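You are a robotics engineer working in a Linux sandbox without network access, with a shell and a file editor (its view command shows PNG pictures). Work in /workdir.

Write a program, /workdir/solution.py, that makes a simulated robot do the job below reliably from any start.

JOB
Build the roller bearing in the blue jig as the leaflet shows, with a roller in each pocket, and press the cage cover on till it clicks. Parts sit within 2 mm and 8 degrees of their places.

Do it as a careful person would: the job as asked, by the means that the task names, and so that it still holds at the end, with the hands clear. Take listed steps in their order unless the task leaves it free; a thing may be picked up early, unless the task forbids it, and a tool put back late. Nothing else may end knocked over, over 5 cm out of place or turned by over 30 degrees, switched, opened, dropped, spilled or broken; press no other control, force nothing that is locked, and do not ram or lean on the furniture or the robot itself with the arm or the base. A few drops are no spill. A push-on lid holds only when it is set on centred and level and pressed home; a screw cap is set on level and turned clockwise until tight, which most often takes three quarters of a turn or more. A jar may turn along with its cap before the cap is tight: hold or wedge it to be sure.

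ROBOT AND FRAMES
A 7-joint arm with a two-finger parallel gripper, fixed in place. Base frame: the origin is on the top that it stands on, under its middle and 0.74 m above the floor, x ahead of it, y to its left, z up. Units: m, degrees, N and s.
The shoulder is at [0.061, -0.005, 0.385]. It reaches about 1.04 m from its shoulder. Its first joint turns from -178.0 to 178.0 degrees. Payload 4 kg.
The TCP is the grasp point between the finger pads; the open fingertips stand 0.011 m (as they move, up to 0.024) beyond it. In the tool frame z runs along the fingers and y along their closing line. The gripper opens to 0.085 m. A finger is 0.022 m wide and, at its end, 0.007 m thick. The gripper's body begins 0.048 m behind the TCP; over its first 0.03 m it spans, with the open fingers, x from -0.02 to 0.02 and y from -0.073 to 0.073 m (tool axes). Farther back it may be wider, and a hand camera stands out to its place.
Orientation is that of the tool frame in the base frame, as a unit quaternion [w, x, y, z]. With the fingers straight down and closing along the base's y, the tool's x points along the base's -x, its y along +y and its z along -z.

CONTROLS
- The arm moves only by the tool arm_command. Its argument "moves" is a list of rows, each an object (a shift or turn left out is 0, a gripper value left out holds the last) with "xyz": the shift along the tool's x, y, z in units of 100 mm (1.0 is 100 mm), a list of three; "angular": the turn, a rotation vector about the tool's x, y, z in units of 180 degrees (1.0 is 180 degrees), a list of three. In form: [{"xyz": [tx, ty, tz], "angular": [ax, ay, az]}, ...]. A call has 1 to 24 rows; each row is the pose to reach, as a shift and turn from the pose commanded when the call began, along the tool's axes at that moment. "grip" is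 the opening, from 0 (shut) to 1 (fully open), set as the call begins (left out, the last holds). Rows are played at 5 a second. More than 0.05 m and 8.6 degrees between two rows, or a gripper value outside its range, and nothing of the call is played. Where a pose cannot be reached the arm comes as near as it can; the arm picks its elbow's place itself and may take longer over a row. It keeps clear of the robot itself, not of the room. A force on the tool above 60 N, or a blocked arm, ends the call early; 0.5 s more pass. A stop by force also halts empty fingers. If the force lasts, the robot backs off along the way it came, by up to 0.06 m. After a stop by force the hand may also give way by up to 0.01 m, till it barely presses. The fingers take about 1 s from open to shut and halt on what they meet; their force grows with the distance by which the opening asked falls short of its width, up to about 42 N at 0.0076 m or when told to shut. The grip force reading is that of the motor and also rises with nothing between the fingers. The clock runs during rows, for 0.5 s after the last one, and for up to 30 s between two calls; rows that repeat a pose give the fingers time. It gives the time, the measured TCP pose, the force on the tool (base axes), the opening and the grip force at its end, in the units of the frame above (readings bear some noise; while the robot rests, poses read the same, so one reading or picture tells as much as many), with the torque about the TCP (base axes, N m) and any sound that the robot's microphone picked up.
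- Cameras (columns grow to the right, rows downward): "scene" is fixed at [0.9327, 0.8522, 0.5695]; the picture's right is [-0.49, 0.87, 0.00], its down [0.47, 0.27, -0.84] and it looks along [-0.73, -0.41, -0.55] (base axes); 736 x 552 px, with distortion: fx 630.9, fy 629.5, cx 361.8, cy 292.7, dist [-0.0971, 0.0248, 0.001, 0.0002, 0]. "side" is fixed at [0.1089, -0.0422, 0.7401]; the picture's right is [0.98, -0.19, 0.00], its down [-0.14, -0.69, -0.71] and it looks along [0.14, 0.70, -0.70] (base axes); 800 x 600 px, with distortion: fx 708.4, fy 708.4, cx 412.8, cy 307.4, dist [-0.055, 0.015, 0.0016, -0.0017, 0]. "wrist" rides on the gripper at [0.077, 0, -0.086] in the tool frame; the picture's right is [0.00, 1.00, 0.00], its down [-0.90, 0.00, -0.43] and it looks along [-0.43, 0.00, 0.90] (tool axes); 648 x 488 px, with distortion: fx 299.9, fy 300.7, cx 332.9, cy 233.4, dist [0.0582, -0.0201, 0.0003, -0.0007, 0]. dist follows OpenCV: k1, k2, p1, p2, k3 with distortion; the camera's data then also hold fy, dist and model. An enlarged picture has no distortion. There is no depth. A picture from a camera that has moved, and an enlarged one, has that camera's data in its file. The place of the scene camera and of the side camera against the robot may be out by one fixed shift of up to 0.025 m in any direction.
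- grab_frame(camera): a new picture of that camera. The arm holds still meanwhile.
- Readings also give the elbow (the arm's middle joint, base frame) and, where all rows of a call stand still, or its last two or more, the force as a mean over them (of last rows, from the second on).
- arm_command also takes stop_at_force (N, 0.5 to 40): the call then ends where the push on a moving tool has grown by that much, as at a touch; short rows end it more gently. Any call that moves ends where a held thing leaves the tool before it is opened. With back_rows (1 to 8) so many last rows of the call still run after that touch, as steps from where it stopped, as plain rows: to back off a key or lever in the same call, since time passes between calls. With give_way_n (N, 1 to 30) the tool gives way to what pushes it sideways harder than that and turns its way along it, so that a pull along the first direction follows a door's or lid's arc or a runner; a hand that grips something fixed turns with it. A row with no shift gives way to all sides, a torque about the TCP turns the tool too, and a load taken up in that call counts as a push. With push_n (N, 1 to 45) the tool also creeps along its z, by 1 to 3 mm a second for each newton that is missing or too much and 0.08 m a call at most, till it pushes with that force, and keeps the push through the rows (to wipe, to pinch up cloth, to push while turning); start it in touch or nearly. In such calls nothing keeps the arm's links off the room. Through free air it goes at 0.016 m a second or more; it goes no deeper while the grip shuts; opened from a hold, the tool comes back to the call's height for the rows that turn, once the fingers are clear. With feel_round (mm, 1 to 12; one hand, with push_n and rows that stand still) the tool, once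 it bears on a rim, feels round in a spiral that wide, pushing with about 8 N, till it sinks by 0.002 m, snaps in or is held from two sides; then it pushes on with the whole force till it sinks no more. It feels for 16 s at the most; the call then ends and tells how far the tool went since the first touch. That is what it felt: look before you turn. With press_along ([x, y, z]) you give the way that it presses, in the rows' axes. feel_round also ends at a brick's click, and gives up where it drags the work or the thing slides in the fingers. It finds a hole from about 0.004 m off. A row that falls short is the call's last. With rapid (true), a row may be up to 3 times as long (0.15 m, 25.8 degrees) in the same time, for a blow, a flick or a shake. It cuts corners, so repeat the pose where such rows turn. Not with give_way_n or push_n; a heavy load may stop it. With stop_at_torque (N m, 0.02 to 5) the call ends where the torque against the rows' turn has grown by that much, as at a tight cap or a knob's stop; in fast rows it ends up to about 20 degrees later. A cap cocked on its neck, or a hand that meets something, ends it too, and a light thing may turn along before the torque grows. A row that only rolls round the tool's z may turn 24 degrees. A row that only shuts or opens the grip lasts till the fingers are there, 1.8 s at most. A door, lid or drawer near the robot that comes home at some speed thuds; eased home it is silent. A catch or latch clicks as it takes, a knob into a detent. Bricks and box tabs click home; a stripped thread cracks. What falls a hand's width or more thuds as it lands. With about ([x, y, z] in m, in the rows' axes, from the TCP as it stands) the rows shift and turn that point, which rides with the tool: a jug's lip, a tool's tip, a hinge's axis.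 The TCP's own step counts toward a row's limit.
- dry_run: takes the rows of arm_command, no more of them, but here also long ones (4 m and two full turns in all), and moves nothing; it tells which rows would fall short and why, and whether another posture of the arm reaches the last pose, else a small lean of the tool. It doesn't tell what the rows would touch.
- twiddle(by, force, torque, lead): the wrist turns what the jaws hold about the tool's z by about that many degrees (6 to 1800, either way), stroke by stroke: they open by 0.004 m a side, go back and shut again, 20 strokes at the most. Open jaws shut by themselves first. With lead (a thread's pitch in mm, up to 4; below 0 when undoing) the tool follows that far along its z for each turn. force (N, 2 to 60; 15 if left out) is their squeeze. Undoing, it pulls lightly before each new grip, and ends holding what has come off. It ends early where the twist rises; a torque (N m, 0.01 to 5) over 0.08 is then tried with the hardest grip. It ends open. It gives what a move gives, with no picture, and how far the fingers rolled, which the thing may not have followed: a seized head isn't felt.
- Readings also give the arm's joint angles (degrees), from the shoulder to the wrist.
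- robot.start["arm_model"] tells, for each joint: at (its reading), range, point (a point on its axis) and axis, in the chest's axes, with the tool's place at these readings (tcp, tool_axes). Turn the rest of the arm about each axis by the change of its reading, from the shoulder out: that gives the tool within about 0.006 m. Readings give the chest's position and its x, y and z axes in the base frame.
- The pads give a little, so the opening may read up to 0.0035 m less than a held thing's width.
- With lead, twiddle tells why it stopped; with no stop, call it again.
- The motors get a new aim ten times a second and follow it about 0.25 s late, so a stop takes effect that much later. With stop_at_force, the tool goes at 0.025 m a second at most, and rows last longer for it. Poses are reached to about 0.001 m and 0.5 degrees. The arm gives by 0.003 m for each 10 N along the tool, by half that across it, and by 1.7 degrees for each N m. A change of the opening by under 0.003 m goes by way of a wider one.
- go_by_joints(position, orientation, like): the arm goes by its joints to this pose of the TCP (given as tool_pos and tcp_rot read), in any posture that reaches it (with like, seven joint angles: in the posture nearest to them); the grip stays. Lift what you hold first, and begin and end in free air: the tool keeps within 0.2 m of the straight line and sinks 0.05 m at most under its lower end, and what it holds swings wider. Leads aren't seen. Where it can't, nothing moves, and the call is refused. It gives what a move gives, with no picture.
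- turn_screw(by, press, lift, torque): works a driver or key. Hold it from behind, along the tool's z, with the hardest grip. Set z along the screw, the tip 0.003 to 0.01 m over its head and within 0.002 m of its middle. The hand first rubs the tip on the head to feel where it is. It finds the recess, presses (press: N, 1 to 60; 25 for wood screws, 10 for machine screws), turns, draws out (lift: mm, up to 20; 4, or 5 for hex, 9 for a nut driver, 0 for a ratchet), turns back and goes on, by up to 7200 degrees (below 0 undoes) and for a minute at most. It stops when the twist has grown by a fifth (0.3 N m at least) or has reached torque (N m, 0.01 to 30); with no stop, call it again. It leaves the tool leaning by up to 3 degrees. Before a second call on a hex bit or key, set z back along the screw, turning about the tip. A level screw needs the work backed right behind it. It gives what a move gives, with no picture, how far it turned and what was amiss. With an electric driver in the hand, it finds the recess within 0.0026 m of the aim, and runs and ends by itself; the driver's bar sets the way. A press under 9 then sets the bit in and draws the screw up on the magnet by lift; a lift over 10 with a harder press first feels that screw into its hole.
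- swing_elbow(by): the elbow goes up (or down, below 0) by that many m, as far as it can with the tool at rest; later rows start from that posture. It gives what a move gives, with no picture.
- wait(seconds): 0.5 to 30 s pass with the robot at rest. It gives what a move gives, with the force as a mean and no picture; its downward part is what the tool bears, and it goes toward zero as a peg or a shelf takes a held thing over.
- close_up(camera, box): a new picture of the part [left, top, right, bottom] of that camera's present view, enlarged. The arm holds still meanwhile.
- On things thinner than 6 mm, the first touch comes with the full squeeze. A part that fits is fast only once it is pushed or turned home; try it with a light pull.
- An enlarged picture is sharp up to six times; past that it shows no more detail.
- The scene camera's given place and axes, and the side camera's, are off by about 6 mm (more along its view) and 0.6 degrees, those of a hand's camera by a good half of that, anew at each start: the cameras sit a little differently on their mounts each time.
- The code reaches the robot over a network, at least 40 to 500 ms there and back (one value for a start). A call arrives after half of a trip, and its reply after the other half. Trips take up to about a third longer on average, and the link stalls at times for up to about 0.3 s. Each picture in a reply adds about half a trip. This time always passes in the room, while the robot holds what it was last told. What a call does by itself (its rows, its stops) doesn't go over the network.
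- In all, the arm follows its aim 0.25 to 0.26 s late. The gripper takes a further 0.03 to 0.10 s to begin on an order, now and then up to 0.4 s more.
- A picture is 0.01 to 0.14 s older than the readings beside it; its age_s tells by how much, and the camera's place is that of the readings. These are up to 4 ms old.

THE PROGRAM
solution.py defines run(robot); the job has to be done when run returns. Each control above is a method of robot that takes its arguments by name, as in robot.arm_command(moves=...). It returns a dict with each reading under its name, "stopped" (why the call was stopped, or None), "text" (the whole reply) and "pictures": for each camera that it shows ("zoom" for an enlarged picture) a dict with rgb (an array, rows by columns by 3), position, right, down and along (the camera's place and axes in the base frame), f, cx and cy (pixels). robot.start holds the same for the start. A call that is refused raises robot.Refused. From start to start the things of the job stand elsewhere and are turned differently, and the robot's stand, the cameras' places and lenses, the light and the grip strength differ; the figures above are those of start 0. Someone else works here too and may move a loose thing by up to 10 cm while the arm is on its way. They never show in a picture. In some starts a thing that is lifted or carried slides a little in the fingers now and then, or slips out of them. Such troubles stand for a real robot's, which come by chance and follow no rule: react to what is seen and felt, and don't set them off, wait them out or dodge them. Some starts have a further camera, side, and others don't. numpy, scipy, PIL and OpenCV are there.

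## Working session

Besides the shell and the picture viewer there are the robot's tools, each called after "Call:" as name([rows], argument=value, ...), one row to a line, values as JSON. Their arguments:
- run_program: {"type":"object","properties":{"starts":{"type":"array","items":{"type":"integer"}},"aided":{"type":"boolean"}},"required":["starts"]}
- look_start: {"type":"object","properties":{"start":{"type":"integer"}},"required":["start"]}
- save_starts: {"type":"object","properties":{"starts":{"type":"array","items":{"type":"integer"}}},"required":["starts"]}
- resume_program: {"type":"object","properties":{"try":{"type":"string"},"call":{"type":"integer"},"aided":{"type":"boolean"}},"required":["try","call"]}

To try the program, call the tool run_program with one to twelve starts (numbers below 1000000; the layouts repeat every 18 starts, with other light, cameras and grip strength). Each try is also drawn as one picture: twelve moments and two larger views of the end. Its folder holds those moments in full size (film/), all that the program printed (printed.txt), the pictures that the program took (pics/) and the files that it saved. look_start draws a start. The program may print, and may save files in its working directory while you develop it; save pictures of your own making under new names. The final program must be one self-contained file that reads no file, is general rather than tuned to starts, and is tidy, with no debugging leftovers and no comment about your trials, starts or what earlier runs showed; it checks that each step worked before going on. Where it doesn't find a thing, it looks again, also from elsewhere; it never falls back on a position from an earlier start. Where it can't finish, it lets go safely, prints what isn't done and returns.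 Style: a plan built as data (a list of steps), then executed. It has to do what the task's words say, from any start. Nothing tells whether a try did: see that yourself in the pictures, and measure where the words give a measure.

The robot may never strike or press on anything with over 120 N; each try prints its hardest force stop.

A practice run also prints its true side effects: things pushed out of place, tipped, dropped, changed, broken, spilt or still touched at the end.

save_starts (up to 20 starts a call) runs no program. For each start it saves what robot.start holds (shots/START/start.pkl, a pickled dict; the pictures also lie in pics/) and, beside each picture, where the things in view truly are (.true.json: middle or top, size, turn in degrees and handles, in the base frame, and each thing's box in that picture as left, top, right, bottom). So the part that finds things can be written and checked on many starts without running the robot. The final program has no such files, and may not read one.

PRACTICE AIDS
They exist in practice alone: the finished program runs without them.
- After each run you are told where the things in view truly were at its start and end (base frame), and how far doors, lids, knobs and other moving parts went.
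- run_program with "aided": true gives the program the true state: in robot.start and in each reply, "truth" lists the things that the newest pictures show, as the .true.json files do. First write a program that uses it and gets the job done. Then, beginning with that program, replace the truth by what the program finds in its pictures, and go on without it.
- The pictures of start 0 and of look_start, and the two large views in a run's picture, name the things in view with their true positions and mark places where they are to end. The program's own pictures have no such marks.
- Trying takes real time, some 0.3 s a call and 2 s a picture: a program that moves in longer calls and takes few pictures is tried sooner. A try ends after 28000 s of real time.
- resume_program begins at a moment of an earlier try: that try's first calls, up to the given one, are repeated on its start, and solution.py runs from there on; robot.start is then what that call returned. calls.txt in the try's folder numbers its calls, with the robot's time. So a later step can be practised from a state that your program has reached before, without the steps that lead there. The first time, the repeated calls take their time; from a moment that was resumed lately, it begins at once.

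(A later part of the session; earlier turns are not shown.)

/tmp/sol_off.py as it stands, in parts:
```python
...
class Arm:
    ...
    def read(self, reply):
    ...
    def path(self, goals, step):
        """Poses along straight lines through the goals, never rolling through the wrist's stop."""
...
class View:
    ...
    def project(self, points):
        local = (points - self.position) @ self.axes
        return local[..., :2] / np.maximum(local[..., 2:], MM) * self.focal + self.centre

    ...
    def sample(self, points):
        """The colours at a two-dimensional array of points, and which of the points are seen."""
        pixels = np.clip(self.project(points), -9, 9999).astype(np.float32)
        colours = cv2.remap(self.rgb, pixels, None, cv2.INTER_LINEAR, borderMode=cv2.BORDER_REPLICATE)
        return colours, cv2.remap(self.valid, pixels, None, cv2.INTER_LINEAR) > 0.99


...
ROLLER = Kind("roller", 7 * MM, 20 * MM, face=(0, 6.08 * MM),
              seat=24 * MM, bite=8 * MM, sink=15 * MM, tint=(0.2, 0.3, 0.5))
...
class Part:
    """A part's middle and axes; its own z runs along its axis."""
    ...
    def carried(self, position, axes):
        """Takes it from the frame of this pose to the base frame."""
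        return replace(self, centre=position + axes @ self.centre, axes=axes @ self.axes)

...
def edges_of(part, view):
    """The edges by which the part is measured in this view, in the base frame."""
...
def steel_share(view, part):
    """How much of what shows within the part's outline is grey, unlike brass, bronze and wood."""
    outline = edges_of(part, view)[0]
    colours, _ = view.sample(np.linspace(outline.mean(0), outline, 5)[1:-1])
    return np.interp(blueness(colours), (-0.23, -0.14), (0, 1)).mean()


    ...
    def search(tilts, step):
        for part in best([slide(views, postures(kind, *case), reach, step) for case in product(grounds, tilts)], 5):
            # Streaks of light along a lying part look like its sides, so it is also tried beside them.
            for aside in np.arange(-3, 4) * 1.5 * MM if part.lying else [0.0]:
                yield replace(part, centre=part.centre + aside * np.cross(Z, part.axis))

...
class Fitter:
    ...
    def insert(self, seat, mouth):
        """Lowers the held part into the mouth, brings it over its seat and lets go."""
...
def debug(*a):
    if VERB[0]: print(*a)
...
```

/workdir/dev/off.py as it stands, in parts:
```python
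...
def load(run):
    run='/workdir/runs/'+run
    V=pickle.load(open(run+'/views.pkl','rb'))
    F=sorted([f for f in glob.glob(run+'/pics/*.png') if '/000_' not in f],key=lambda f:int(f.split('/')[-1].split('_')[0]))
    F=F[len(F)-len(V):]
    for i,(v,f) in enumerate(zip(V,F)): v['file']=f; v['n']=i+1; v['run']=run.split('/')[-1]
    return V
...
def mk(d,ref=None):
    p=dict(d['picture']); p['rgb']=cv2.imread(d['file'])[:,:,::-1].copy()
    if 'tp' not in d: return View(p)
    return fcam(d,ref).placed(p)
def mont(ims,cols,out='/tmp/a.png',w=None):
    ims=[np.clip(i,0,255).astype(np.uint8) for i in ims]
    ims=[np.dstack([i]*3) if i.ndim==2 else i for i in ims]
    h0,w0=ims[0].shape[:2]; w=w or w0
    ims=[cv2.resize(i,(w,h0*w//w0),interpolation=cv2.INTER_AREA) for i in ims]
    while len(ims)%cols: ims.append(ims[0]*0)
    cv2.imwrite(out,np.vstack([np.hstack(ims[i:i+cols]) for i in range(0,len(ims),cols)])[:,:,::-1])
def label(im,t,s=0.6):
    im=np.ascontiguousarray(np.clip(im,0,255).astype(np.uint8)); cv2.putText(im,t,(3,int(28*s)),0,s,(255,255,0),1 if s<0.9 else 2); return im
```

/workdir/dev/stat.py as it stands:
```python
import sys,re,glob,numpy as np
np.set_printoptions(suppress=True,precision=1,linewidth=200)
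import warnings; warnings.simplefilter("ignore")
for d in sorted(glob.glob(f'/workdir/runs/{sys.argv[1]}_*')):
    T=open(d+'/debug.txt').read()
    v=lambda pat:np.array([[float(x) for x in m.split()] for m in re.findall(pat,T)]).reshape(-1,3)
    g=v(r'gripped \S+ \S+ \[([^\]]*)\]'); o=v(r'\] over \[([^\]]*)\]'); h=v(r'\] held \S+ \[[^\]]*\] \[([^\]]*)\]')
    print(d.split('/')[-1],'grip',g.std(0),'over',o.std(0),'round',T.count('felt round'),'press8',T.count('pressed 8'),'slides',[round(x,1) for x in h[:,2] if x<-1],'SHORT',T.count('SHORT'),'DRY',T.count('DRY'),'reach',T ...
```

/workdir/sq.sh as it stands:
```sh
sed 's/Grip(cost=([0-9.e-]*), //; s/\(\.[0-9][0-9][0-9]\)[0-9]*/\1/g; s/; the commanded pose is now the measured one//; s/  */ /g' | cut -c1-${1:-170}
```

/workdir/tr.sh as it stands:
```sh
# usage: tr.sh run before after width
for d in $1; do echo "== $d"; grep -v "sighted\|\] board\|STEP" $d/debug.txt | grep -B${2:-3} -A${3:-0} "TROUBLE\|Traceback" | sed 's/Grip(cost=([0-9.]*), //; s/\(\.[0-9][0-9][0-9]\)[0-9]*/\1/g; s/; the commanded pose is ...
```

Call:
run_program(starts=[54,55,58,60,63,66,69,59,62,71])

```text
start 54: the program ran to its end; ended at 1409 s after 1131 calls; force stops 0; side effects: none; picture: runs/017_start54/film.png
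truly, at the start (base frame, m): outer ring middle [0.136, 0.333, 0.014], turned -136.0 degrees; brass cage middle [0.047, 0.544, 0.012], turned 118.0 degrees; steel roller middle [0.092, 0.458, 0.01], turned -121.0 degrees; steel roller middle [0.176, 0.392, 0.01], turned 24.0 degrees; steel roller middle [0.226, 0.642, 0.01], turned -65.0 degrees; steel roller middle [0.198, 0.692, 0.01], turned -75.0 degrees; steel roller middle [0.447, 0.564, 0.01], turned 104.0 degrees; steel roller middle [0.416, 0.65, 0.01], turned 90.0 degrees; steel roller middle [0.195, 0.626, 0.007], turned -85.0 degrees; steel roller middle [0.402, 0.798, 0.01], turned 90.0 degrees; inner ring middle [0.007, 0.384, 0.017], turned 150.0 degrees; bronze cage cover middle [0.45, 0.733, 0.017], turned 81.0 degrees; bronze guide bush middle [-0.11, 0.233, 0.013], turned 45.0 degrees; leaflet middle [-0.08, 0.705, 0.133], turned 58.0 degrees; round die insert middle [-0.065, 0.178, 0.007], turned 45.0 degrees; bronze guide bush middle [-0.153, 0.189, 0.013], turned 45.0 degrees
truly, at the end (base frame, m): outer ring middle [0.2, 0.507, 0.034], turned -121.0 degrees; brass cage middle [0.2, 0.507, 0.032], turned 135.0 degrees; steel roller middle [0.219, 0.488, 0.034], turned -79.0 degrees; steel roller middle [0.174, 0.507, 0.034], turned -59.0 degrees; steel roller middle [0.219, 0.526, 0.034], turned -105.0 degrees; steel roller middle [0.182, 0.489, 0.034], turned -100.0 degrees; steel roller middle [0.2, 0.481, 0.034], turned 104.0 degrees; steel roller middle [0.182, 0.526, 0.034], turned 156.0 degrees; steel roller middle [0.2, 0.534, 0.034], turned -73.0 degrees; steel roller middle [0.227, 0.507, 0.034], turned 31.0 degrees; inner ring middle [0.2, 0.507, 0.037], turned 141.0 degrees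; bronze cage cover middle [0.2, 0.507, 0.047], turned 95.0 degrees; drilled beech board middle [0.383, 0.555, 0.008], turned 71.0 degrees; leaflet middle [-0.08, 0.705, 0.133], turned 58.0 degrees; ribbed beech block middle [0.451, 0.734, 0.007], turned 81.0 degrees
put a roller in pocket 3: the roller is not made out in the fingers
put a roller in pocket 4: stopped in row 12: the held thing left the tool
put a roller in pocket 5: the roller is no longer where it was
put a roller in pocket 6: stopped in row 1: the held thing left the tool
lay the cover on the cage: the cage cover has left the fingers
The bearing is built.

start 55: the program ran to its end; ended at 879 s after 708 calls; force stops 0; side effects: none; picture: runs/017_start55/film.png
truly, at the start (base frame, m): outer ring middle [0.362, -0.041, 0.014], turned 50.0 degrees; brass cage middle [0.115, -0.231, 0.012], turned 0.0 degrees; steel roller middle [0.3, -0.267, 0.01], turned 74.0 degrees; steel roller middle [0.446, -0.225, 0.018], turned -124.0 degrees; steel roller middle [0.363, -0.14, 0.018], turned -21.0 degrees; steel roller middle [0.512, -0.252, 0.01], turned -155.0 degrees; steel roller middle [0.26, -0.173, 0.01], turned 61.0 degrees; steel roller middle [0.271, -0.21, 0.01], turned 29.0 degrees; steel roller middle [0.834, -0.226, 0.01], turned 25.0 degrees; steel roller middle [0.587, -0.099, 0.01], turned 20.0 degrees; inner ring middle [0.368, -0.32, 0.017], turned -148.0 degrees; bronze cage cover middle [0.77, -0.182, 0.017], turned 1.0 degrees; drilled beech board middle [0.61, -0.188, 0.008], turned 0.0 degrees; ribbed beech block middle [0.77, -0.182, 0.007], turned 1.0 degrees
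truly, at the end (base frame, m): outer ring middle [0.4, -0.183, 0.034], turned 28.0 degrees; brass cage middle [0.4, -0.183, 0.032], turned 45.0 degrees; steel roller middle [0.426, -0.183, 0.034], turned 125.0 degrees; steel roller middle [0.382, -0.201, 0.034], turned -33.0 degrees; steel roller middle [0.418, -0.201, 0.034], turned -8.0 degrees; steel roller middle [0.374, -0.183, 0.034], turned 165.0 degrees; steel roller middle [0.419, -0.164, 0.034], turned 149.0 degrees; steel roller middle [0.4, -0.157, 0.034], turned -2.0 degrees; steel roller middle [0.382, -0.165, 0.034], turned -14.0 degrees; steel roller middle [0.4, -0.209, 0.034], turned -53.0 degrees; inner ring middle [0.4, -0.183, 0.037], turned -133.0 degrees; bronze cage cover middle [0.4, -0.183, 0.047], turned 38.0 degrees; drilled beech board middle [0.61, -0.188, 0.008], turned 0.0 degrees; leaflet middle [0.459, 0.162, 0.133], turned -9.0 degrees; ribbed beech block middle [0.77, -0.182, 0.007], turned 1.0 degrees
put a roller in pocket 6: the roller is no longer where it was
The bearing is built.

start 58: the program ran to its end; ended at 1032 s after 652 calls; force stops 0; side effects: none; picture: runs/017_start58/film.png
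truly, at the start (base frame, m): outer ring middle [0.578, -0.376, 0.014], turned 159.0 degrees; brass cage middle [0.372, -0.371, 0.012], turned -62.0 degrees; steel roller middle [0.454, -0.352, 0.01], turned 116.0 degrees; steel roller middle [0.395, -0.207, 0.018], turned -108.0 degrees; steel roller middle [0.531, -0.134, 0.01], turned -77.0 degrees; steel roller middle [0.602, -0.145, 0.01], turned 173.0 degrees; steel roller middle [0.745, -0.159, 0.01], turned -102.0 degrees; steel roller middle [0.662, -0.335, 0.01], turned 158.0 degrees; steel roller middle [0.879, -0.222, 0.01], turned 165.0 degrees; steel roller middle [0.826, -0.165, 0.01], turned 2.0 degrees; inner ring middle [0.428, -0.119, 0.017], turned -68.0 degrees; bronze cage cover middle [0.839, -0.34, 0.017], turned -30.0 degrees; drilled beech board middle [0.66, -0.238, 0.008], turned 0.0 degrees; leaflet middle [0.444, 0.073, 0.133], turned 11.0 degrees
truly, at the end (base frame, m): outer ring middle [0.45, -0.233, 0.034], turned 166.0 degrees; brass cage middle [0.45, -0.233, 0.032], turned -45.0 degrees; steel roller middle [0.468, -0.252, 0.034], turned 105.0 degrees; steel roller middle [0.476, -0.233, 0.034], turned -81.0 degrees; steel roller middle [0.431, -0.251, 0.034], turned -9.0 degrees; steel roller middle [0.424, -0.233, 0.034], turned -167.0 degrees; steel roller middle [0.468, -0.214, 0.034], turned -37.0 degrees; steel roller middle [0.449, -0.259, 0.034], turned 103.0 degrees; steel roller middle [0.431, -0.214, 0.034], turned 148.0 degrees; steel roller middle [0.45, -0.206, 0.034], turned -76.0 degrees; inner ring middle [0.45, -0.233, 0.037], turned -83.0 degrees; bronze cage cover middle [0.45, -0.233, 0.047], turned -30.0 degrees; drilled beech board middle [0.66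, -0.238, 0.008], turned 0.0 degrees; leaflet middle [0.444, 0.073, 0.133], turned 11.0 degrees
The bearing is built.

start 60: the program ran to its end; ended at 1330 s after 906 calls; force stops 0; side effects: none; picture: runs/017_start60/film.png
truly, at the start (base frame, m): outer ring middle [0.253, -0.351, 0.014], turned 177.0 degrees; brass cage middle [0.155, -0.147, 0.012], turned -4.0 degrees; steel roller middle [0.223, -0.107, 0.01], turned -157.0 degrees; steel roller middle [0.31, -0.282, 0.01], turned 102.0 degrees; steel roller middle [0.528, -0.276, 0.01], turned -9.0 degrees; steel roller middle [0.594, -0.304, 0.01], turned 171.0 degrees; steel roller middle [0.33, -0.054, 0.01], turned 58.0 degrees; steel roller middle [0.293, -0.114, 0.007], turned -23.0 degrees; steel roller middle [0.507, -0.008, 0.007], turned 156.0 degrees; steel roller middle [0.435, -0.122, 0.01], turned 72.0 degrees; inner ring middle [0.186, -0.216, 0.017], turned 79.0 degrees; bronze cage cover middle [0.756, -0.181, 0.017], turned -36.0 degrees; drilled beech board middle [0.545, -0.083, 0.008], turned -2.0 degrees
truly, at the end (base frame, m): outer ring middle [0.349, -0.183, 0.034], turned -150.0 degrees; brass cage middle [0.35, -0.183, 0.032], turned 1.0 degrees; steel roller middle [0.349, -0.157, 0.034], turned 148.0 degrees; steel roller middle [0.376, -0.183, 0.034], turned 146.0 degrees; steel roller middle [0.368, -0.201, 0.034], turned -37.0 degrees; steel roller middle [0.368, -0.164, 0.034], turned -115.0 degrees; steel roller middle [0.331, -0.201, 0.034], turned 107.0 degrees; steel roller middle [0.35, -0.209, 0.034], turned 166.0 degrees; steel roller middle [0.331, -0.165, 0.034], turned -29.0 degrees; steel roller middle [0.324, -0.183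, 0.034], turned 80.0 degrees; inner ring middle [0.35, -0.183, 0.037], turned 105.0 degrees; bronze cage cover middle [0.35, -0.183, 0.047], turned -103.0 degrees; drilled beech board middle [0.545, -0.083, 0.008], turned -2.0 degrees; leaflet middle [0.416, 0.122, 0.133], turned -7.0 degrees
set the cage in the outer ring: stopped in row 5: the held thing left the tool
put a roller in pocket 2: stopped in row 5: the held thing left the tool
The bearing is built.

start 63: the program ran to its end; ended at 814 s after 604 calls; force stops 0; side effects: none; picture: runs/017_start63/film.png
truly, at the start (base frame, m): outer ring middle [0.289, -0.406, 0.014], turned 123.0 degrees; brass cage middle [0.264, -0.029, 0.012], turned -139.0 degrees; steel roller middle [0.439, -0.199, 0.01], turned -25.0 degrees; steel roller middle [0.616, -0.301, 0.01], turned 149.0 degrees; steel roller middle [0.373, -0.258, 0.01], turned 133.0 degrees; steel roller middle [0.671, -0.139, 0.01], turned -172.0 degrees; steel roller middle [0.354, -0.104, 0.01], turned -91.0 degrees; steel roller middle [0.556, -0.317, 0.01], turned 153.0 degrees; steel roller middle [0.759, -0.121, 0.01], turned -91.0 degrees; steel roller middle [0.485, -0.042, 0.01], turned -175.0 degrees; inner ring middle [0.275, -0.301, 0.017], turned 161.0 degrees; bronze cage cover middle [0.745, -0.288, 0.017], turned -8.0 degrees; drilled beech board middle [0.564, -0.159, 0.008], turned -5.0 degrees; ribbed beech block middle [0.745, -0.288, 0.007], turned -8.0 degrees
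truly, at the end (base frame, m): outer ring middle [0.35, -0.183, 0.034], turned 153.0 degrees; brass cage middle [0.35, -0.183, 0.032], turned -180.0 degrees; steel roller middle [0.323, -0.183, 0.034], turned 14.0 degrees; steel roller middle [0.368, -0.164, 0.034], turned -139.0 degrees; steel roller middle [0.331, -0.201, 0.034], turned -145.0 degrees; steel roller middle [0.35, -0.209, 0.034], turned -168.0 degrees; steel roller middle [0.376, -0.183, 0.034], turned -165.0 degrees; steel roller middle [0.368, -0.201, 0.034], turned 148.0 degrees; inner ring middle [0.35, -0.183, 0.037], turned -177.0 degrees; bronze cage cover middle [0.35, -0.183, 0.047], turned 44.0 degrees; drilled beech board middle [0.564, -0.159, 0.008], turned -5.0 degrees; leaflet middle [0.364, 0.156, 0.133], turned 1.0 degrees
The bearing is built.

start 66: the program ran to its end; ended at 693 s after 600 calls; force stops 0; side effects: none; picture: runs/017_start66/film.png
truly, at the start (base frame, m): outer ring middle [0.104, 0.319, 0.014], turned -52.0 degrees; brass cage middle [0.258, 0.36, 0.012], turned -109.0 degrees; steel roller middle [0.246, 0.196, 0.018], turned -3.0 degrees; steel roller middle [0.589, 0.116, 0.01], turned 59.0 degrees; steel roller middle [0.554, 0.221, 0.01], turned -27.0 degrees; steel roller middle [0.765, 0.24, 0.01], turned -143.0 degrees; steel roller middle [0.735, 0.19, 0.01], turned 21.0 degrees; steel roller middle [0.428, 0.105, 0.01], turned -174.0 degrees; steel roller middle [0.677, 0.142, 0.01], turned 33.0 degrees; steel roller middle [0.62, 0.32, 0.01], turned -120.0 degrees; inner ring middle [0.344, 0.109, 0.017], turned -150.0 degrees; bronze cage cover middle [0.655, 0.243, 0.017], turned 26.0 degrees; leaflet middle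 [0.268, 0.569, 0.133], turned -3.0 degrees; drilled beech board middle [0.493, 0.27, 0.008], turned 8.0 degrees
truly, at the end (base frame, m): outer ring middle [0.3, 0.217, 0.034], turned -102.0 degrees; brass cage middle [0.3, 0.217, 0.032], turned -137.0 degrees; steel roller middle [0.281, 0.199, 0.034], turned 11.0 degrees; steel roller middle [0.318, 0.198, 0.034], turned 11.0 degrees; steel roller middle [0.299, 0.191, 0.034], turned -35.0 degrees; steel roller middle [0.282, 0.236, 0.034], turned -36.0 degrees; steel roller middle [0.301, 0.243, 0.034], turned 103.0 degrees; steel roller middle [0.274, 0.218, 0.034], turned 169.0 degrees; steel roller middle [0.319, 0.235, 0.034], turned 53.0 degrees; steel roller middle [0.326, 0.216, 0.034], turned -148.0 degrees; inner ring middle [0.3, 0.217, 0.037], turned -141.0 degrees; bronze cage cover middle [0.3, 0.217, 0.047], turned 100.0 degrees; drilled beech board middle [0.493, 0.27, 0.008], turned 8.0 degrees; leaflet middle [0.268, 0.569, 0.133], turned -3.0 degrees; ribbed beech block middle [0.655, 0.243, 0.007], turned 26.0 degrees
The bearing is built.

start 69: the program ran to its end; ended at 953 s after 747 calls; force stops 0; side effects: none; picture: runs/017_start69/film.png
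truly, at the start (base frame, m): outer ring middle [0.316, 0.204, 0.014], turned -141.0 degrees; brass cage middle [0.333, 0.368, 0.012], turned 144.0 degrees; steel roller middle [0.753, 0.137, 0.01], turned 56.0 degrees; steel roller middle [0.605, 0.355, 0.01], turned -176.0 degrees; steel roller middle [0.859, 0.188, 0.01], turned 91.0 degrees; steel roller middle [0.941, 0.275, 0.01], turned 16.0 degrees; steel roller middle [0.719, 0.107, 0.01], turned -3.0 degrees; steel roller middle [0.393, 0.296, 0.01], turned -29.0 degrees; steel roller middle [0.537, 0.145, 0.01], turned 150.0 degrees; steel roller middle [0.644, 0.301, 0.01], turned 36.0 degrees; inner ring middle [0.217, 0.047, 0.017], turned 37.0 degrees; bronze cage cover middle [0.901, 0.154, 0.017], turned -22.0 degrees
truly, at the end (base frame, m): outer ring middle [0.5, 0.217, 0.034], turned -149.0 degrees; brass cage middle [0.5, 0.217, 0.032], turned 135.0 degrees; steel roller middle [0.526, 0.217, 0.034], turned 26.0 degrees; steel roller middle [0.5, 0.191, 0.034], turned -125.0 degrees; steel roller middle [0.5, 0.243, 0.034], turned 168.0 degrees; steel roller middle [0.482, 0.236, 0.034], turned -43.0 degrees; steel roller middle [0.518, 0.199, 0.034], turned -60.0 degrees; steel roller middle [0.519, 0.235, 0.034], turned -38.0 degrees; steel roller middle [0.482, 0.199, 0.034], turned 179.0 degrees; steel roller middle [0.474, 0.217, 0.034], turned 16.0 degrees; inner ring middle [0.5, 0.217, 0.037], turned 50.0 degrees; bronze cage cover middle [0.5, 0.217, 0.047], turned 30.0 degrees; drilled beech board middle [0.71, 0.212, 0.008], turned 0.0 degrees; leaflet middle [0.548, 0.562, 0.133], turned 5.0 degrees
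put a roller in pocket 5: the roller is no longer where it was
The bearing is built.

start 59: the program ran to its end; ended at 1000 s after 831 calls; force stops 0; side effects: none; picture: runs/017_start59/film.png
truly, at the start (base frame, m): outer ring middle [0.378, 0.315, 0.014], turned 174.0 degrees; brass cage middle [0.413, 0.097, 0.012], turned 131.0 degrees; steel roller middle [0.703, 0.126, 0.01], turned 151.0 degrees; steel roller middle [0.723, 0.313, 0.01], turned 133.0 degrees; steel roller middle [0.595, 0.225, 0.01], turned 15.0 degrees; steel roller middle [0.693, 0.275, 0.01], turned 113.0 degrees; steel roller middle [0.571, 0.148, 0.01], turned -7.0 degrees; steel roller middle [0.948, 0.142, 0.01], turned -139.0 degrees; steel roller middle [0.905, 0.275, 0.01], turned -88.0 degrees; steel roller middle [0.552, 0.243, 0.018], turned -178.0 degrees; inner ring middle [0.39, 0.201, 0.017], turned -150.0 degrees; bronze cage cover middle [0.817, 0.084, 0.017], turned -20.0 degrees; drilled beech board middle [0.71, 0.212, 0.008], turned 0.0 degrees; leaflet middle [0.564, 0.485, 0.133], turned 3.0 degrees; ribbed beech block middle [0.817, 0.084, 0.007], turned -20.0 degrees
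truly, at the end (base frame, m): outer ring middle [0.5, 0.217, 0.034], turned 162.0 degrees; brass cage middle [0.5, 0.217, 0.032], turned -179.0 degrees; steel roller middle [0.519, 0.199, 0.034], turned 91.0 degrees; steel roller middle [0.526, 0.217, 0.034], turned 107.0 degrees; steel roller middle [0.474, 0.216, 0.034], turned -13.0 degrees; steel roller middle [0.5, 0.191, 0.034], turned 120.0 degrees; steel roller middle [0.482, 0.198, 0.034], turned -30.0 degrees; steel roller middle [0.481, 0.235, 0.034], turned 169.0 degrees; steel roller middle [0.499, 0.243, 0.034], turned -11.0 degrees; steel roller middle [0.518, 0.236, 0.034], turned -8.0 degrees; inner ring middle [0.5, 0.217, 0.037], turned -150.0 degrees; bronze cage cover middle [0.5, 0.217, 0.047], turned -38.0 degrees; leaflet middle [0.564, 0.485, 0.133], turned 3.0 degrees; drilled beech board middle [0.71, 0.212, 0.008], turned 0.0 degrees; ribbed beech block middle [0.817, 0.084, 0.007], turned -20.0 degrees
put a roller in pocket 4: stopped in row 1: the held thing left the tool
The bearing is built.

start 62: the program ran to its end; ended at 904 s after 757 calls; force stops 0; side effects: none; picture: runs/017_start62/film.png
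truly, at the start (base frame, m): outer ring middle [0.471, 0.345, 0.014], turned -50.0 degrees; brass cage middle [0.28, 0.364, 0.012], turned 167.0 degrees; steel roller middle [0.584, 0.306, 0.01], turned 91.0 degrees; steel roller middle [0.701, 0.24, 0.01], turned 66.0 degrees; steel roller middle [0.835, 0.256, 0.01], turned -71.0 degrees; steel roller middle [0.626, 0.095, 0.01], turned 101.0 degrees; steel roller middle [0.372, 0.147, 0.007], turned 177.0 degrees; steel roller middle [0.673, 0.286, 0.01], turned -5.0 degrees; steel roller middle [0.711, 0.303, 0.01], turned 33.0 degrees; steel roller middle [0.491, 0.165, 0.01], turned 11.0 degrees; inner ring middle [0.285, 0.204, 0.017], turned -151.0 degrees; bronze cage cover middle [0.798, 0.13, 0.017], turned -18.0 degrees; leaflet middle [0.364, 0.552, 0.133], turned -9.0 degrees; drilled beech board middle [0.6, 0.202, 0.008], turned -3.0 degrees; bronze guide bush middle [-0.013, 0.242, 0.013], turned 0.0 degrees
truly, at the end (base frame, m): outer ring middle [0.4, 0.217, 0.034], turned -63.0 degrees; brass cage middle [0.4, 0.217, 0.032], turned 134.0 degrees; steel roller middle [0.381, 0.199, 0.034], turned 96.0 degrees; steel roller middle [0.419, 0.235, 0.034], turned 107.0 degrees; steel roller middle [0.382, 0.236, 0.034], turned -128.0 degrees; steel roller middle [0.418, 0.198, 0.034], turned 52.0 degrees; steel roller middle [0.399, 0.191, 0.034], turned -149.0 degrees; steel roller middle [0.426, 0.217, 0.034], turned -38.0 degrees; steel roller middle [0.401, 0.243, 0.034], turned 101.0 degrees; steel roller middle [0.374, 0.218, 0.034], turned -12.0 degrees; inner ring middle [0.4, 0.217, 0.037], turned -165.0 degrees; bronze cage cover middle [0.4, 0.217, 0.047], turned -39.0 degrees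; drilled beech board middle [0.6, 0.202, 0.008], turned -3.0 degrees; leaflet middle [0.364, 0.552, 0.133], turned -9.0 degrees
set the outer ring in the jig: the outer ring is no longer where it was
The bearing is built.

start 71: the program ran to its end; ended at 730 s after 608 calls; force stops 0; side effects: none; picture: runs/017_start71/film.png
truly, at the start (base frame, m): outer ring middle [0.34, -0.356, 0.014], turned 61.0 degrees; brass cage middle [0.296, -0.194, 0.012], turned -74.0 degrees; steel roller middle [0.703, -0.269, 0.01], turned 41.0 degrees; steel roller middle [0.89, -0.245, 0.01], turned -116.0 degrees; steel roller middle [0.424, -0.347, 0.01], turned -107.0 degrees; steel roller middle [0.704, -0.359, 0.01], turned -75.0 degrees; steel roller middle [0.417, -0.16, 0.01], turned 119.0 degrees; steel roller middle [0.435, -0.123, 0.01], turned -141.0 degrees; steel roller middle [0.45, -0.301, 0.01], turned 74.0 degrees; steel roller middle [0.559, -0.173, 0.01], turned -36.0 degrees; inner ring middle [0.173, -0.35, 0.017], turned 51.0 degrees; bronze cage cover middle [0.771, -0.374, 0.017], turned 0.0 degrees; drilled beech board middle [0.668, -0.215, 0.008], turned 2.0 degrees; ribbed beech block middle [0.771, -0.374, 0.007], turned 0.0 degrees; leaflet middle [0.418, 0.032, 0.133], turned -2.0 degrees
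truly, at the end (base frame, m): outer ring middle [0.45, -0.233, 0.034], turned 83.0 degrees; brass cage middle [0.45, -0.233, 0.032], turned -90.0 degrees; steel roller middle [0.451, -0.259, 0.034], turned 33.0 degrees; steel roller middle [0.432, -0.215, 0.034], turned -146.0 degrees; steel roller middle [0.469, -0.214, 0.034], turned -10.0 degrees; steel roller middle [0.45, -0.207, 0.034], turned -139.0 degrees; steel roller middle [0.469, -0.251, 0.034], turned 103.0 degrees; steel roller middle [0.477, -0.233, 0.034], turned -125.0 degrees; steel roller middle [0.432, -0.252, 0.034], turned -169.0 degrees; steel roller middle [0.424, -0.233, 0.034], turned -16.0 degrees; inner ring middle [0.45, -0.233, 0.037], turned 95.0 degrees; bronze cage cover middle [0.45, -0.233, 0.047], turned 38.0 degrees; leaflet middle [0.418, 0.032, 0.133], turned -2.0 degrees; drilled beech board middle [0.668, -0.215, 0.008], turned 2.0 degrees; ribbed beech block middle [0.771, -0.374, 0.007], turned 0.0 degrees
The bearing is built.
```

```bash
cd /workdir; python3 dev/stat.py 017; sh tr.sh runs/017_start54 5 0 170 36; python3 - <<'EOF'
import sys,re; sys.path.insert(0,'dev')
from off import *
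ims=[]
for r in sorted(glob.glob('runs/017_*')):
    L=load(r[5:]); n=int(re.findall(r'\|v(\d+)\] inspect <inner',open(r+'/debug.txt').read())[-1])
    ims.append(label(mk(L[n-1]).rgb[:,80:568],r[9:],1.0))
mont(ims,5,w=300)
EOF
```

```text
017_start54 grip [0.7 0.6 0.6] over [0.3 0.4 0.3] round 0 press8 0 slides [np.float64(-5.0), np.float64(-4.2), np.float64(-9.9), np.float64(-3.0), np.float64(-1.0)] SHORT 0 DRY 0 reach 0 ['0.30']
017_start55 grip [0.3 0.5 0.5] over [0.5 0.7 0.6] round 1 press8 0 slides [] SHORT 0 DRY 0 reach 0 ['0.30']
017_start58 grip [0.4 0.4 0.4] over [0.4 0.4 0.3] round 0 press8 0 slides [] SHORT 0 DRY 0 reach 0 ['0.60']
017_start59 grip [0.5 0.5 0.5] over [0.8 0.5 0.6] round 2 press8 0 slides [] SHORT 0 DRY 0 reach 0 ['0.60']
017_start60 grip [0.4 0.4 0.4] over [0.2 0.1 0.2] round 0 press8 0 slides [] SHORT 0 DRY 0 reach 0 ['0.40']
017_start62 grip [0.5 0.5 0.5] over [0.4 0.5 0.3] round 0 press8 0 slides [np.float64(-4.1)] SHORT 0 DRY 0 reach 0 ['0.50']
017_start63 grip [0.5 0.3 0.5] over [0.3 0.3 0.4] round 0 press8 0 slides [] SHORT 0 DRY 0 reach 0 ['0.90']
017_start66 grip [0.5 0.3 0.3] over [0.4 0.5 0.4] round 2 press8 0 slides [np.float64(-3.0), np.float64(-3.3), np.float64(-2.4)] SHORT 0 DRY 0 reach 0 ['0.60']
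017_start69 grip [0.3 0.4 0.4] over [0.4 0.4 0.4] round 0 press8 0 slides [] SHORT 1 DRY 0 reach 0 ['0.60']
017_start71 grip [0.3 0.3 0.4] over [0.4 0.4 0.5] round 0 press8 0 slides [np.float64(-4.3)] SHORT 0 DRY 0 reach 0 ['0.40']
== runs/017_start54
[303|v61] last look <roller [447.09 563.86 9.67] tilt 0.0 m 0.97>
[308|v61] gripped 13.90 26.30 [ 0.85 0.55 -0.18] [-7.62 0.8 26.54] [-0.3, 0.4, 0.2]
[309|v62] in grip <roller [447.3 564.64 9.67] tilt 0.0 m 0.00>
[312|v62] chosen 0.30 2.36
[315|v63] held 13.90 [-7.62 0. 26.54] [ 0.09 -0.02 -4.21] <roller [181.6 525.59 68.24] tilt 0.8 m 0.32>
[315|v63] TROUBLE the roller is not made out in the fingers 
--
[450|v95] last look <roller [119.57 584.68 9.99] tilt 0.0 m 1.00>
[455|v95] gripped 13.50 27.80 [-0.87 -0.18 -0.78] [ 0.15 0.92 25.61] [0.1, 0.0, 0.6]
[456|v96] in grip <roller [118.94 584.55 9.99] tilt 0.0 m 0.96>
[459|v96] chosen 0.41 0.00
[460|v96] reply: ['stopped in row 12: the held thing left the tool'] [0.164, 0.519, 0.111] [0.2, 0.0, -0.1]
[460|v96] TROUBLE stopped in row 12: the held thing left the tool 
--
[575|v124] inspect <roller [174.53 506.48 33.71] tilt 0.3 m 1.00> [ 0.17 -0.52 -0.29] -0.25
[581|v126] level [0] <roller [198.11 691.33 9.79] tilt 0.0 m 0.98>
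[581|v126] examined <roller [198.11 691.33 9.79] tilt 0.0 m 0.98>
[582|v126] chosen 0.02 width=0.014, yaw=(1.439), tilt=(0.0), low=(0.002), ahead=(-0.010))
[586|v127] last look <roller [198.06 691.2 9.79] tilt 0.0 m 0.00>
[586|v127] TROUBLE the roller is no longer where it was 
--
[700|v153] last look <roller [100.12 564.82 6.59] lying 56.9 m 0.97>
[703|v153] gripped 14.00 26.30 [ 0.19 -0.27 -0.1 ] [-2.43 -0.28 25.4 ] [-0.1, 0.5, 0.1]
[704|v154] in grip <roller [100.68 564.83 6.59] lying 57.5 m 1.00>
[707|v154] chosen 0.26 (([0.12, 0.41, 0. ]), (1.436))
[708|v154] reply: ['stopped in row 1: the held thing left the tool'] [0.078, 0.531, 0.053] [-0.1, -1.1, 0.2]
[708|v154] TROUBLE stopped in row 1: the held thing left the tool 
--
[992|v207] in grip <cage cover [450.24 733.02 16.77] tilt 0.0 m 0.70>
[995|v207] chosen 0.08 1.57
[997|v207] swivel? [ 63. 74. 0. 21. 0. 67. -48.] [73.9, 73.0, 0.5, 31.1, 34.0, 60.6, -71.9]
[998|v207] reply: ['stopped: the held thing left the tool'] [0.429, 0.725, 0.177] [0.1, -0.1, 0.6]
[998|v207] swivel! [73.9, 73.0, 0.5, 31.1, 33.9, 60.6, -71.9] the held thing left the tool
[1000|v207] TROUBLE the cage cover has left the fingers 
```

View /tmp/a.png

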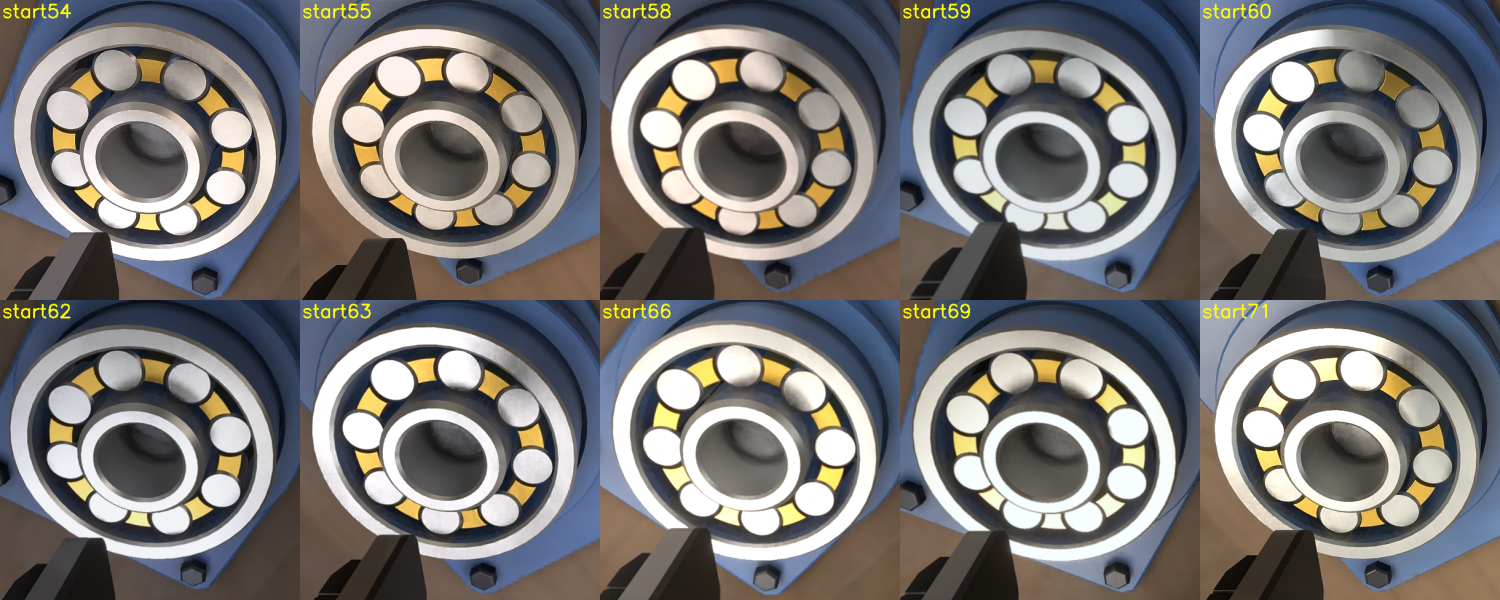

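```bash
cd /workdir && grep -H "\] held\|in grip" runs/017_*/debug.txt | grep " m 0\.[0-6]\|-9.9" | sed 's/runs.017_start//; s/.debug.txt//' | sh sq.sh 150; grep -B3 -A3 "felt round" runs/017_start59/debug.txt | sh sq.sh 130 | grep -v reply; grep -B1 -A2 SHORT runs/017_start69/debug.txt | sh sq.sh 160; python3 - <<'EOF'
import sys,re; sys.path.insert(0,'dev')
from off import *
ims=[]
for r in sorted(glob.glob('runs/017_*')):
    L=load(r[5:])
    for l in open(r+'/debug.txt'):
        m=re.search(r'\|v(\d+)\] (held|in grip)',l)
        if m and (re.search(r' m 0\.[0-6]',l) or '-9.9' in l):
            ims.append(label(mk(L[int(m[1])-1]).rgb[:,80:568],r[14:]+' v'+m[1],1.0))
mont(ims[:12],6,w=250)
EOF
```

```text
54:[240|v51] held 13.90 [-1. 0.11 24.92] [ 0.05 -0. -5.04] <roller [ 90.8 388.14 42.46] tilt 1.1 m 0.59>
54:[309|v62] in grip <roller [447.3 564.64 9.67] tilt 0.0 m 0.00>
54:[315|v63] held 13.90 [-7.62 0. 26.54] [ 0.09 -0.02 -4.21] <roller [181.6 525.59 68.24] tilt 0.8 m 0.32>
54:[321|v64] held 13.90 [-7.62 0. 26.54] [-0.13 0.1 -9.86] <roller [120.52 585.52 39.45] tilt 1.0 m 0.36>
54:[411|v89] in grip <roller [417.28 649.53 9.68] tilt 0.0 m 0.00>
54:[867|v188] in grip <roller [401.64 798.6 9.98] tilt 0.0 m 0.63>
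55:[334|v69] in grip <roller [ 363.32 -139.93 17.76] tilt 0.0 m 0.69>
59:[327|v64] in grip <roller [551.86 243.2 17.87] tilt 0.0 m 0.00>
59:[504|v103] in grip <roller [539.6 265.01 14.95] lying 75.2 m 0.60>
59:[536|v108] in grip <roller [480.74 89.61 6.74] lying 11.9 m 0.00>
59:[607|v120] in grip <roller [906.09 274.55 9.83] tilt 0.0 m 0.59>
59:[613|v121] held 13.50 [-2.75 -0.36 21.87] [ 0.01 -0.04 -0.07] <roller [691.43 87.08 48.29] tilt 0.2 m 0.69>
59:[679|v132] in grip <roller [948.87 141.94 9.76] tilt 0.0 m 0.67>
60:[463|v107] in grip <roller [360.01 -75.55 6.37] lying 165.8 m 0.31>
60:[759|v157] in grip <roller [403.68 -28.48 6.53] lying 174.4 m 0.00>
62:[372|v85] held 13.50 [-2.53 0.05 24.89] [-0.03 -0.35 -4.09] <roller [451.06 328.86 44.17] tilt 0.6 m 0.55>
62:[608|v124] in grip <roller [836.38 255.52 9.67] tilt 0.0 m 0.64>
62:[614|v125] held 14.00 [-2.29 0.29 24.96] [ 0.01 -0.12 -0.12] <roller [646.37 300.94 46.94] tilt 0.3 m 0.66>
66:[223|v50] in grip <roller [247.11 196.27 17.91] tilt 0.0 m 0.59>
69:[564|v116] in grip <roller [942.52 274.12 8.04] tilt 2.1 m 0.67>
[255|v51] lowered [1.22 0.04 3.4 ] [-0.1, 0.0, -0.2] 12.62
[256|v51] felt round [ 0.82 2.34 -2.8 ] [-5.0, -0.4, 7.9]
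[258|v51] down [ 1.03 1.87 -2.2 ] [-3.9, 1.3, 7.1]
[267|v53] inspect <cage [500.65 216.82 31.64] tilt 0.1 yaw 41.0 m 0.96> [ 0.72 -0.13 31.64]
[267|v53] inspect <roller [480.24 199.25 33.47] tilt 1.6 m 0.97> [-1.39 0.56 -0.53] -0.34
--
[650|v126] lowered [-0.04 -1.65 4.25] [1.8, 0.6, 0.8] 12.67
[651|v126] felt round [-0.44 -1.45 -2.55] [-0.5, 0.1, 1.1]
[653|v126] down [-0.06 0.03 -2.15] [-2.0, 0.3, 1.3]
[662|v128] inspect <cage [499.92 216.46 31.9 ] tilt 0.2 yaw 0.8 m 0.93> [-0.01 -0.49 31.9 ]
[662|v128] inspect <roller [499.32 242.95 33.84] tilt 1.9 m 1.00> [-0.64 0.15 -0.16] 0.07
[741|v143] pressed 15 0.40 ['snap']
[744|v143] SHORT [0.5 0.22 0.15] [0.5 0.22 0.16]
[744|v143] STEP take the hand clear 0
```

View /tmp/a.png

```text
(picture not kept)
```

```bash
cd /workdir && python3 - <<'EOF'
import sys,re; sys.path.insert(0,'dev')
from off import *
ims=[]
for r,n in (('54',62),('54',63),('54',89),('59',64),('59',103),('59',108),('60',107),('60',157),('54',51),('54',127)):
    d=load('017_start'+r)[n-1]; v=mk(d)
    im=np.ascontiguousarray((v.rgb*(0.35+0.65*v.valid[...,None])+(1-v.valid[...,None])*[0,40,0]).astype(np.uint8))
    if 'held' in d:
        p=Part(ROLLER,*d['held'][1:]).carried(d['tp'],d['tR'])
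        pts=edges_of(p,v)[0]
        print(r,n,'seen',v.sample(pts[None])[1].mean().round(2),'steel',round(steel_share(v,p),2))
        for q in v.project(pts): cv2.circle(im,tuple(int(x) for x in q),2,(255,0,0),-1)
    ims.append(label(im[:,80:568],f'{r} v{n}',1.0))
mont(ims,5,w=280)
EOF
```

```text
54 62 seen 0.0 steel 1.0
54 63 seen 0.0 steel 1.0
54 89 seen 0.1 steel 1.0
59 64 seen 0.0 steel 1.0
59 103 seen 0.41 steel 0.7
59 108 seen 0.44 steel 0.33
60 107 seen 0.46 steel 0.55
60 157 seen 0.52 steel 0.4
54 51 seen 0.0 steel 1.0
```

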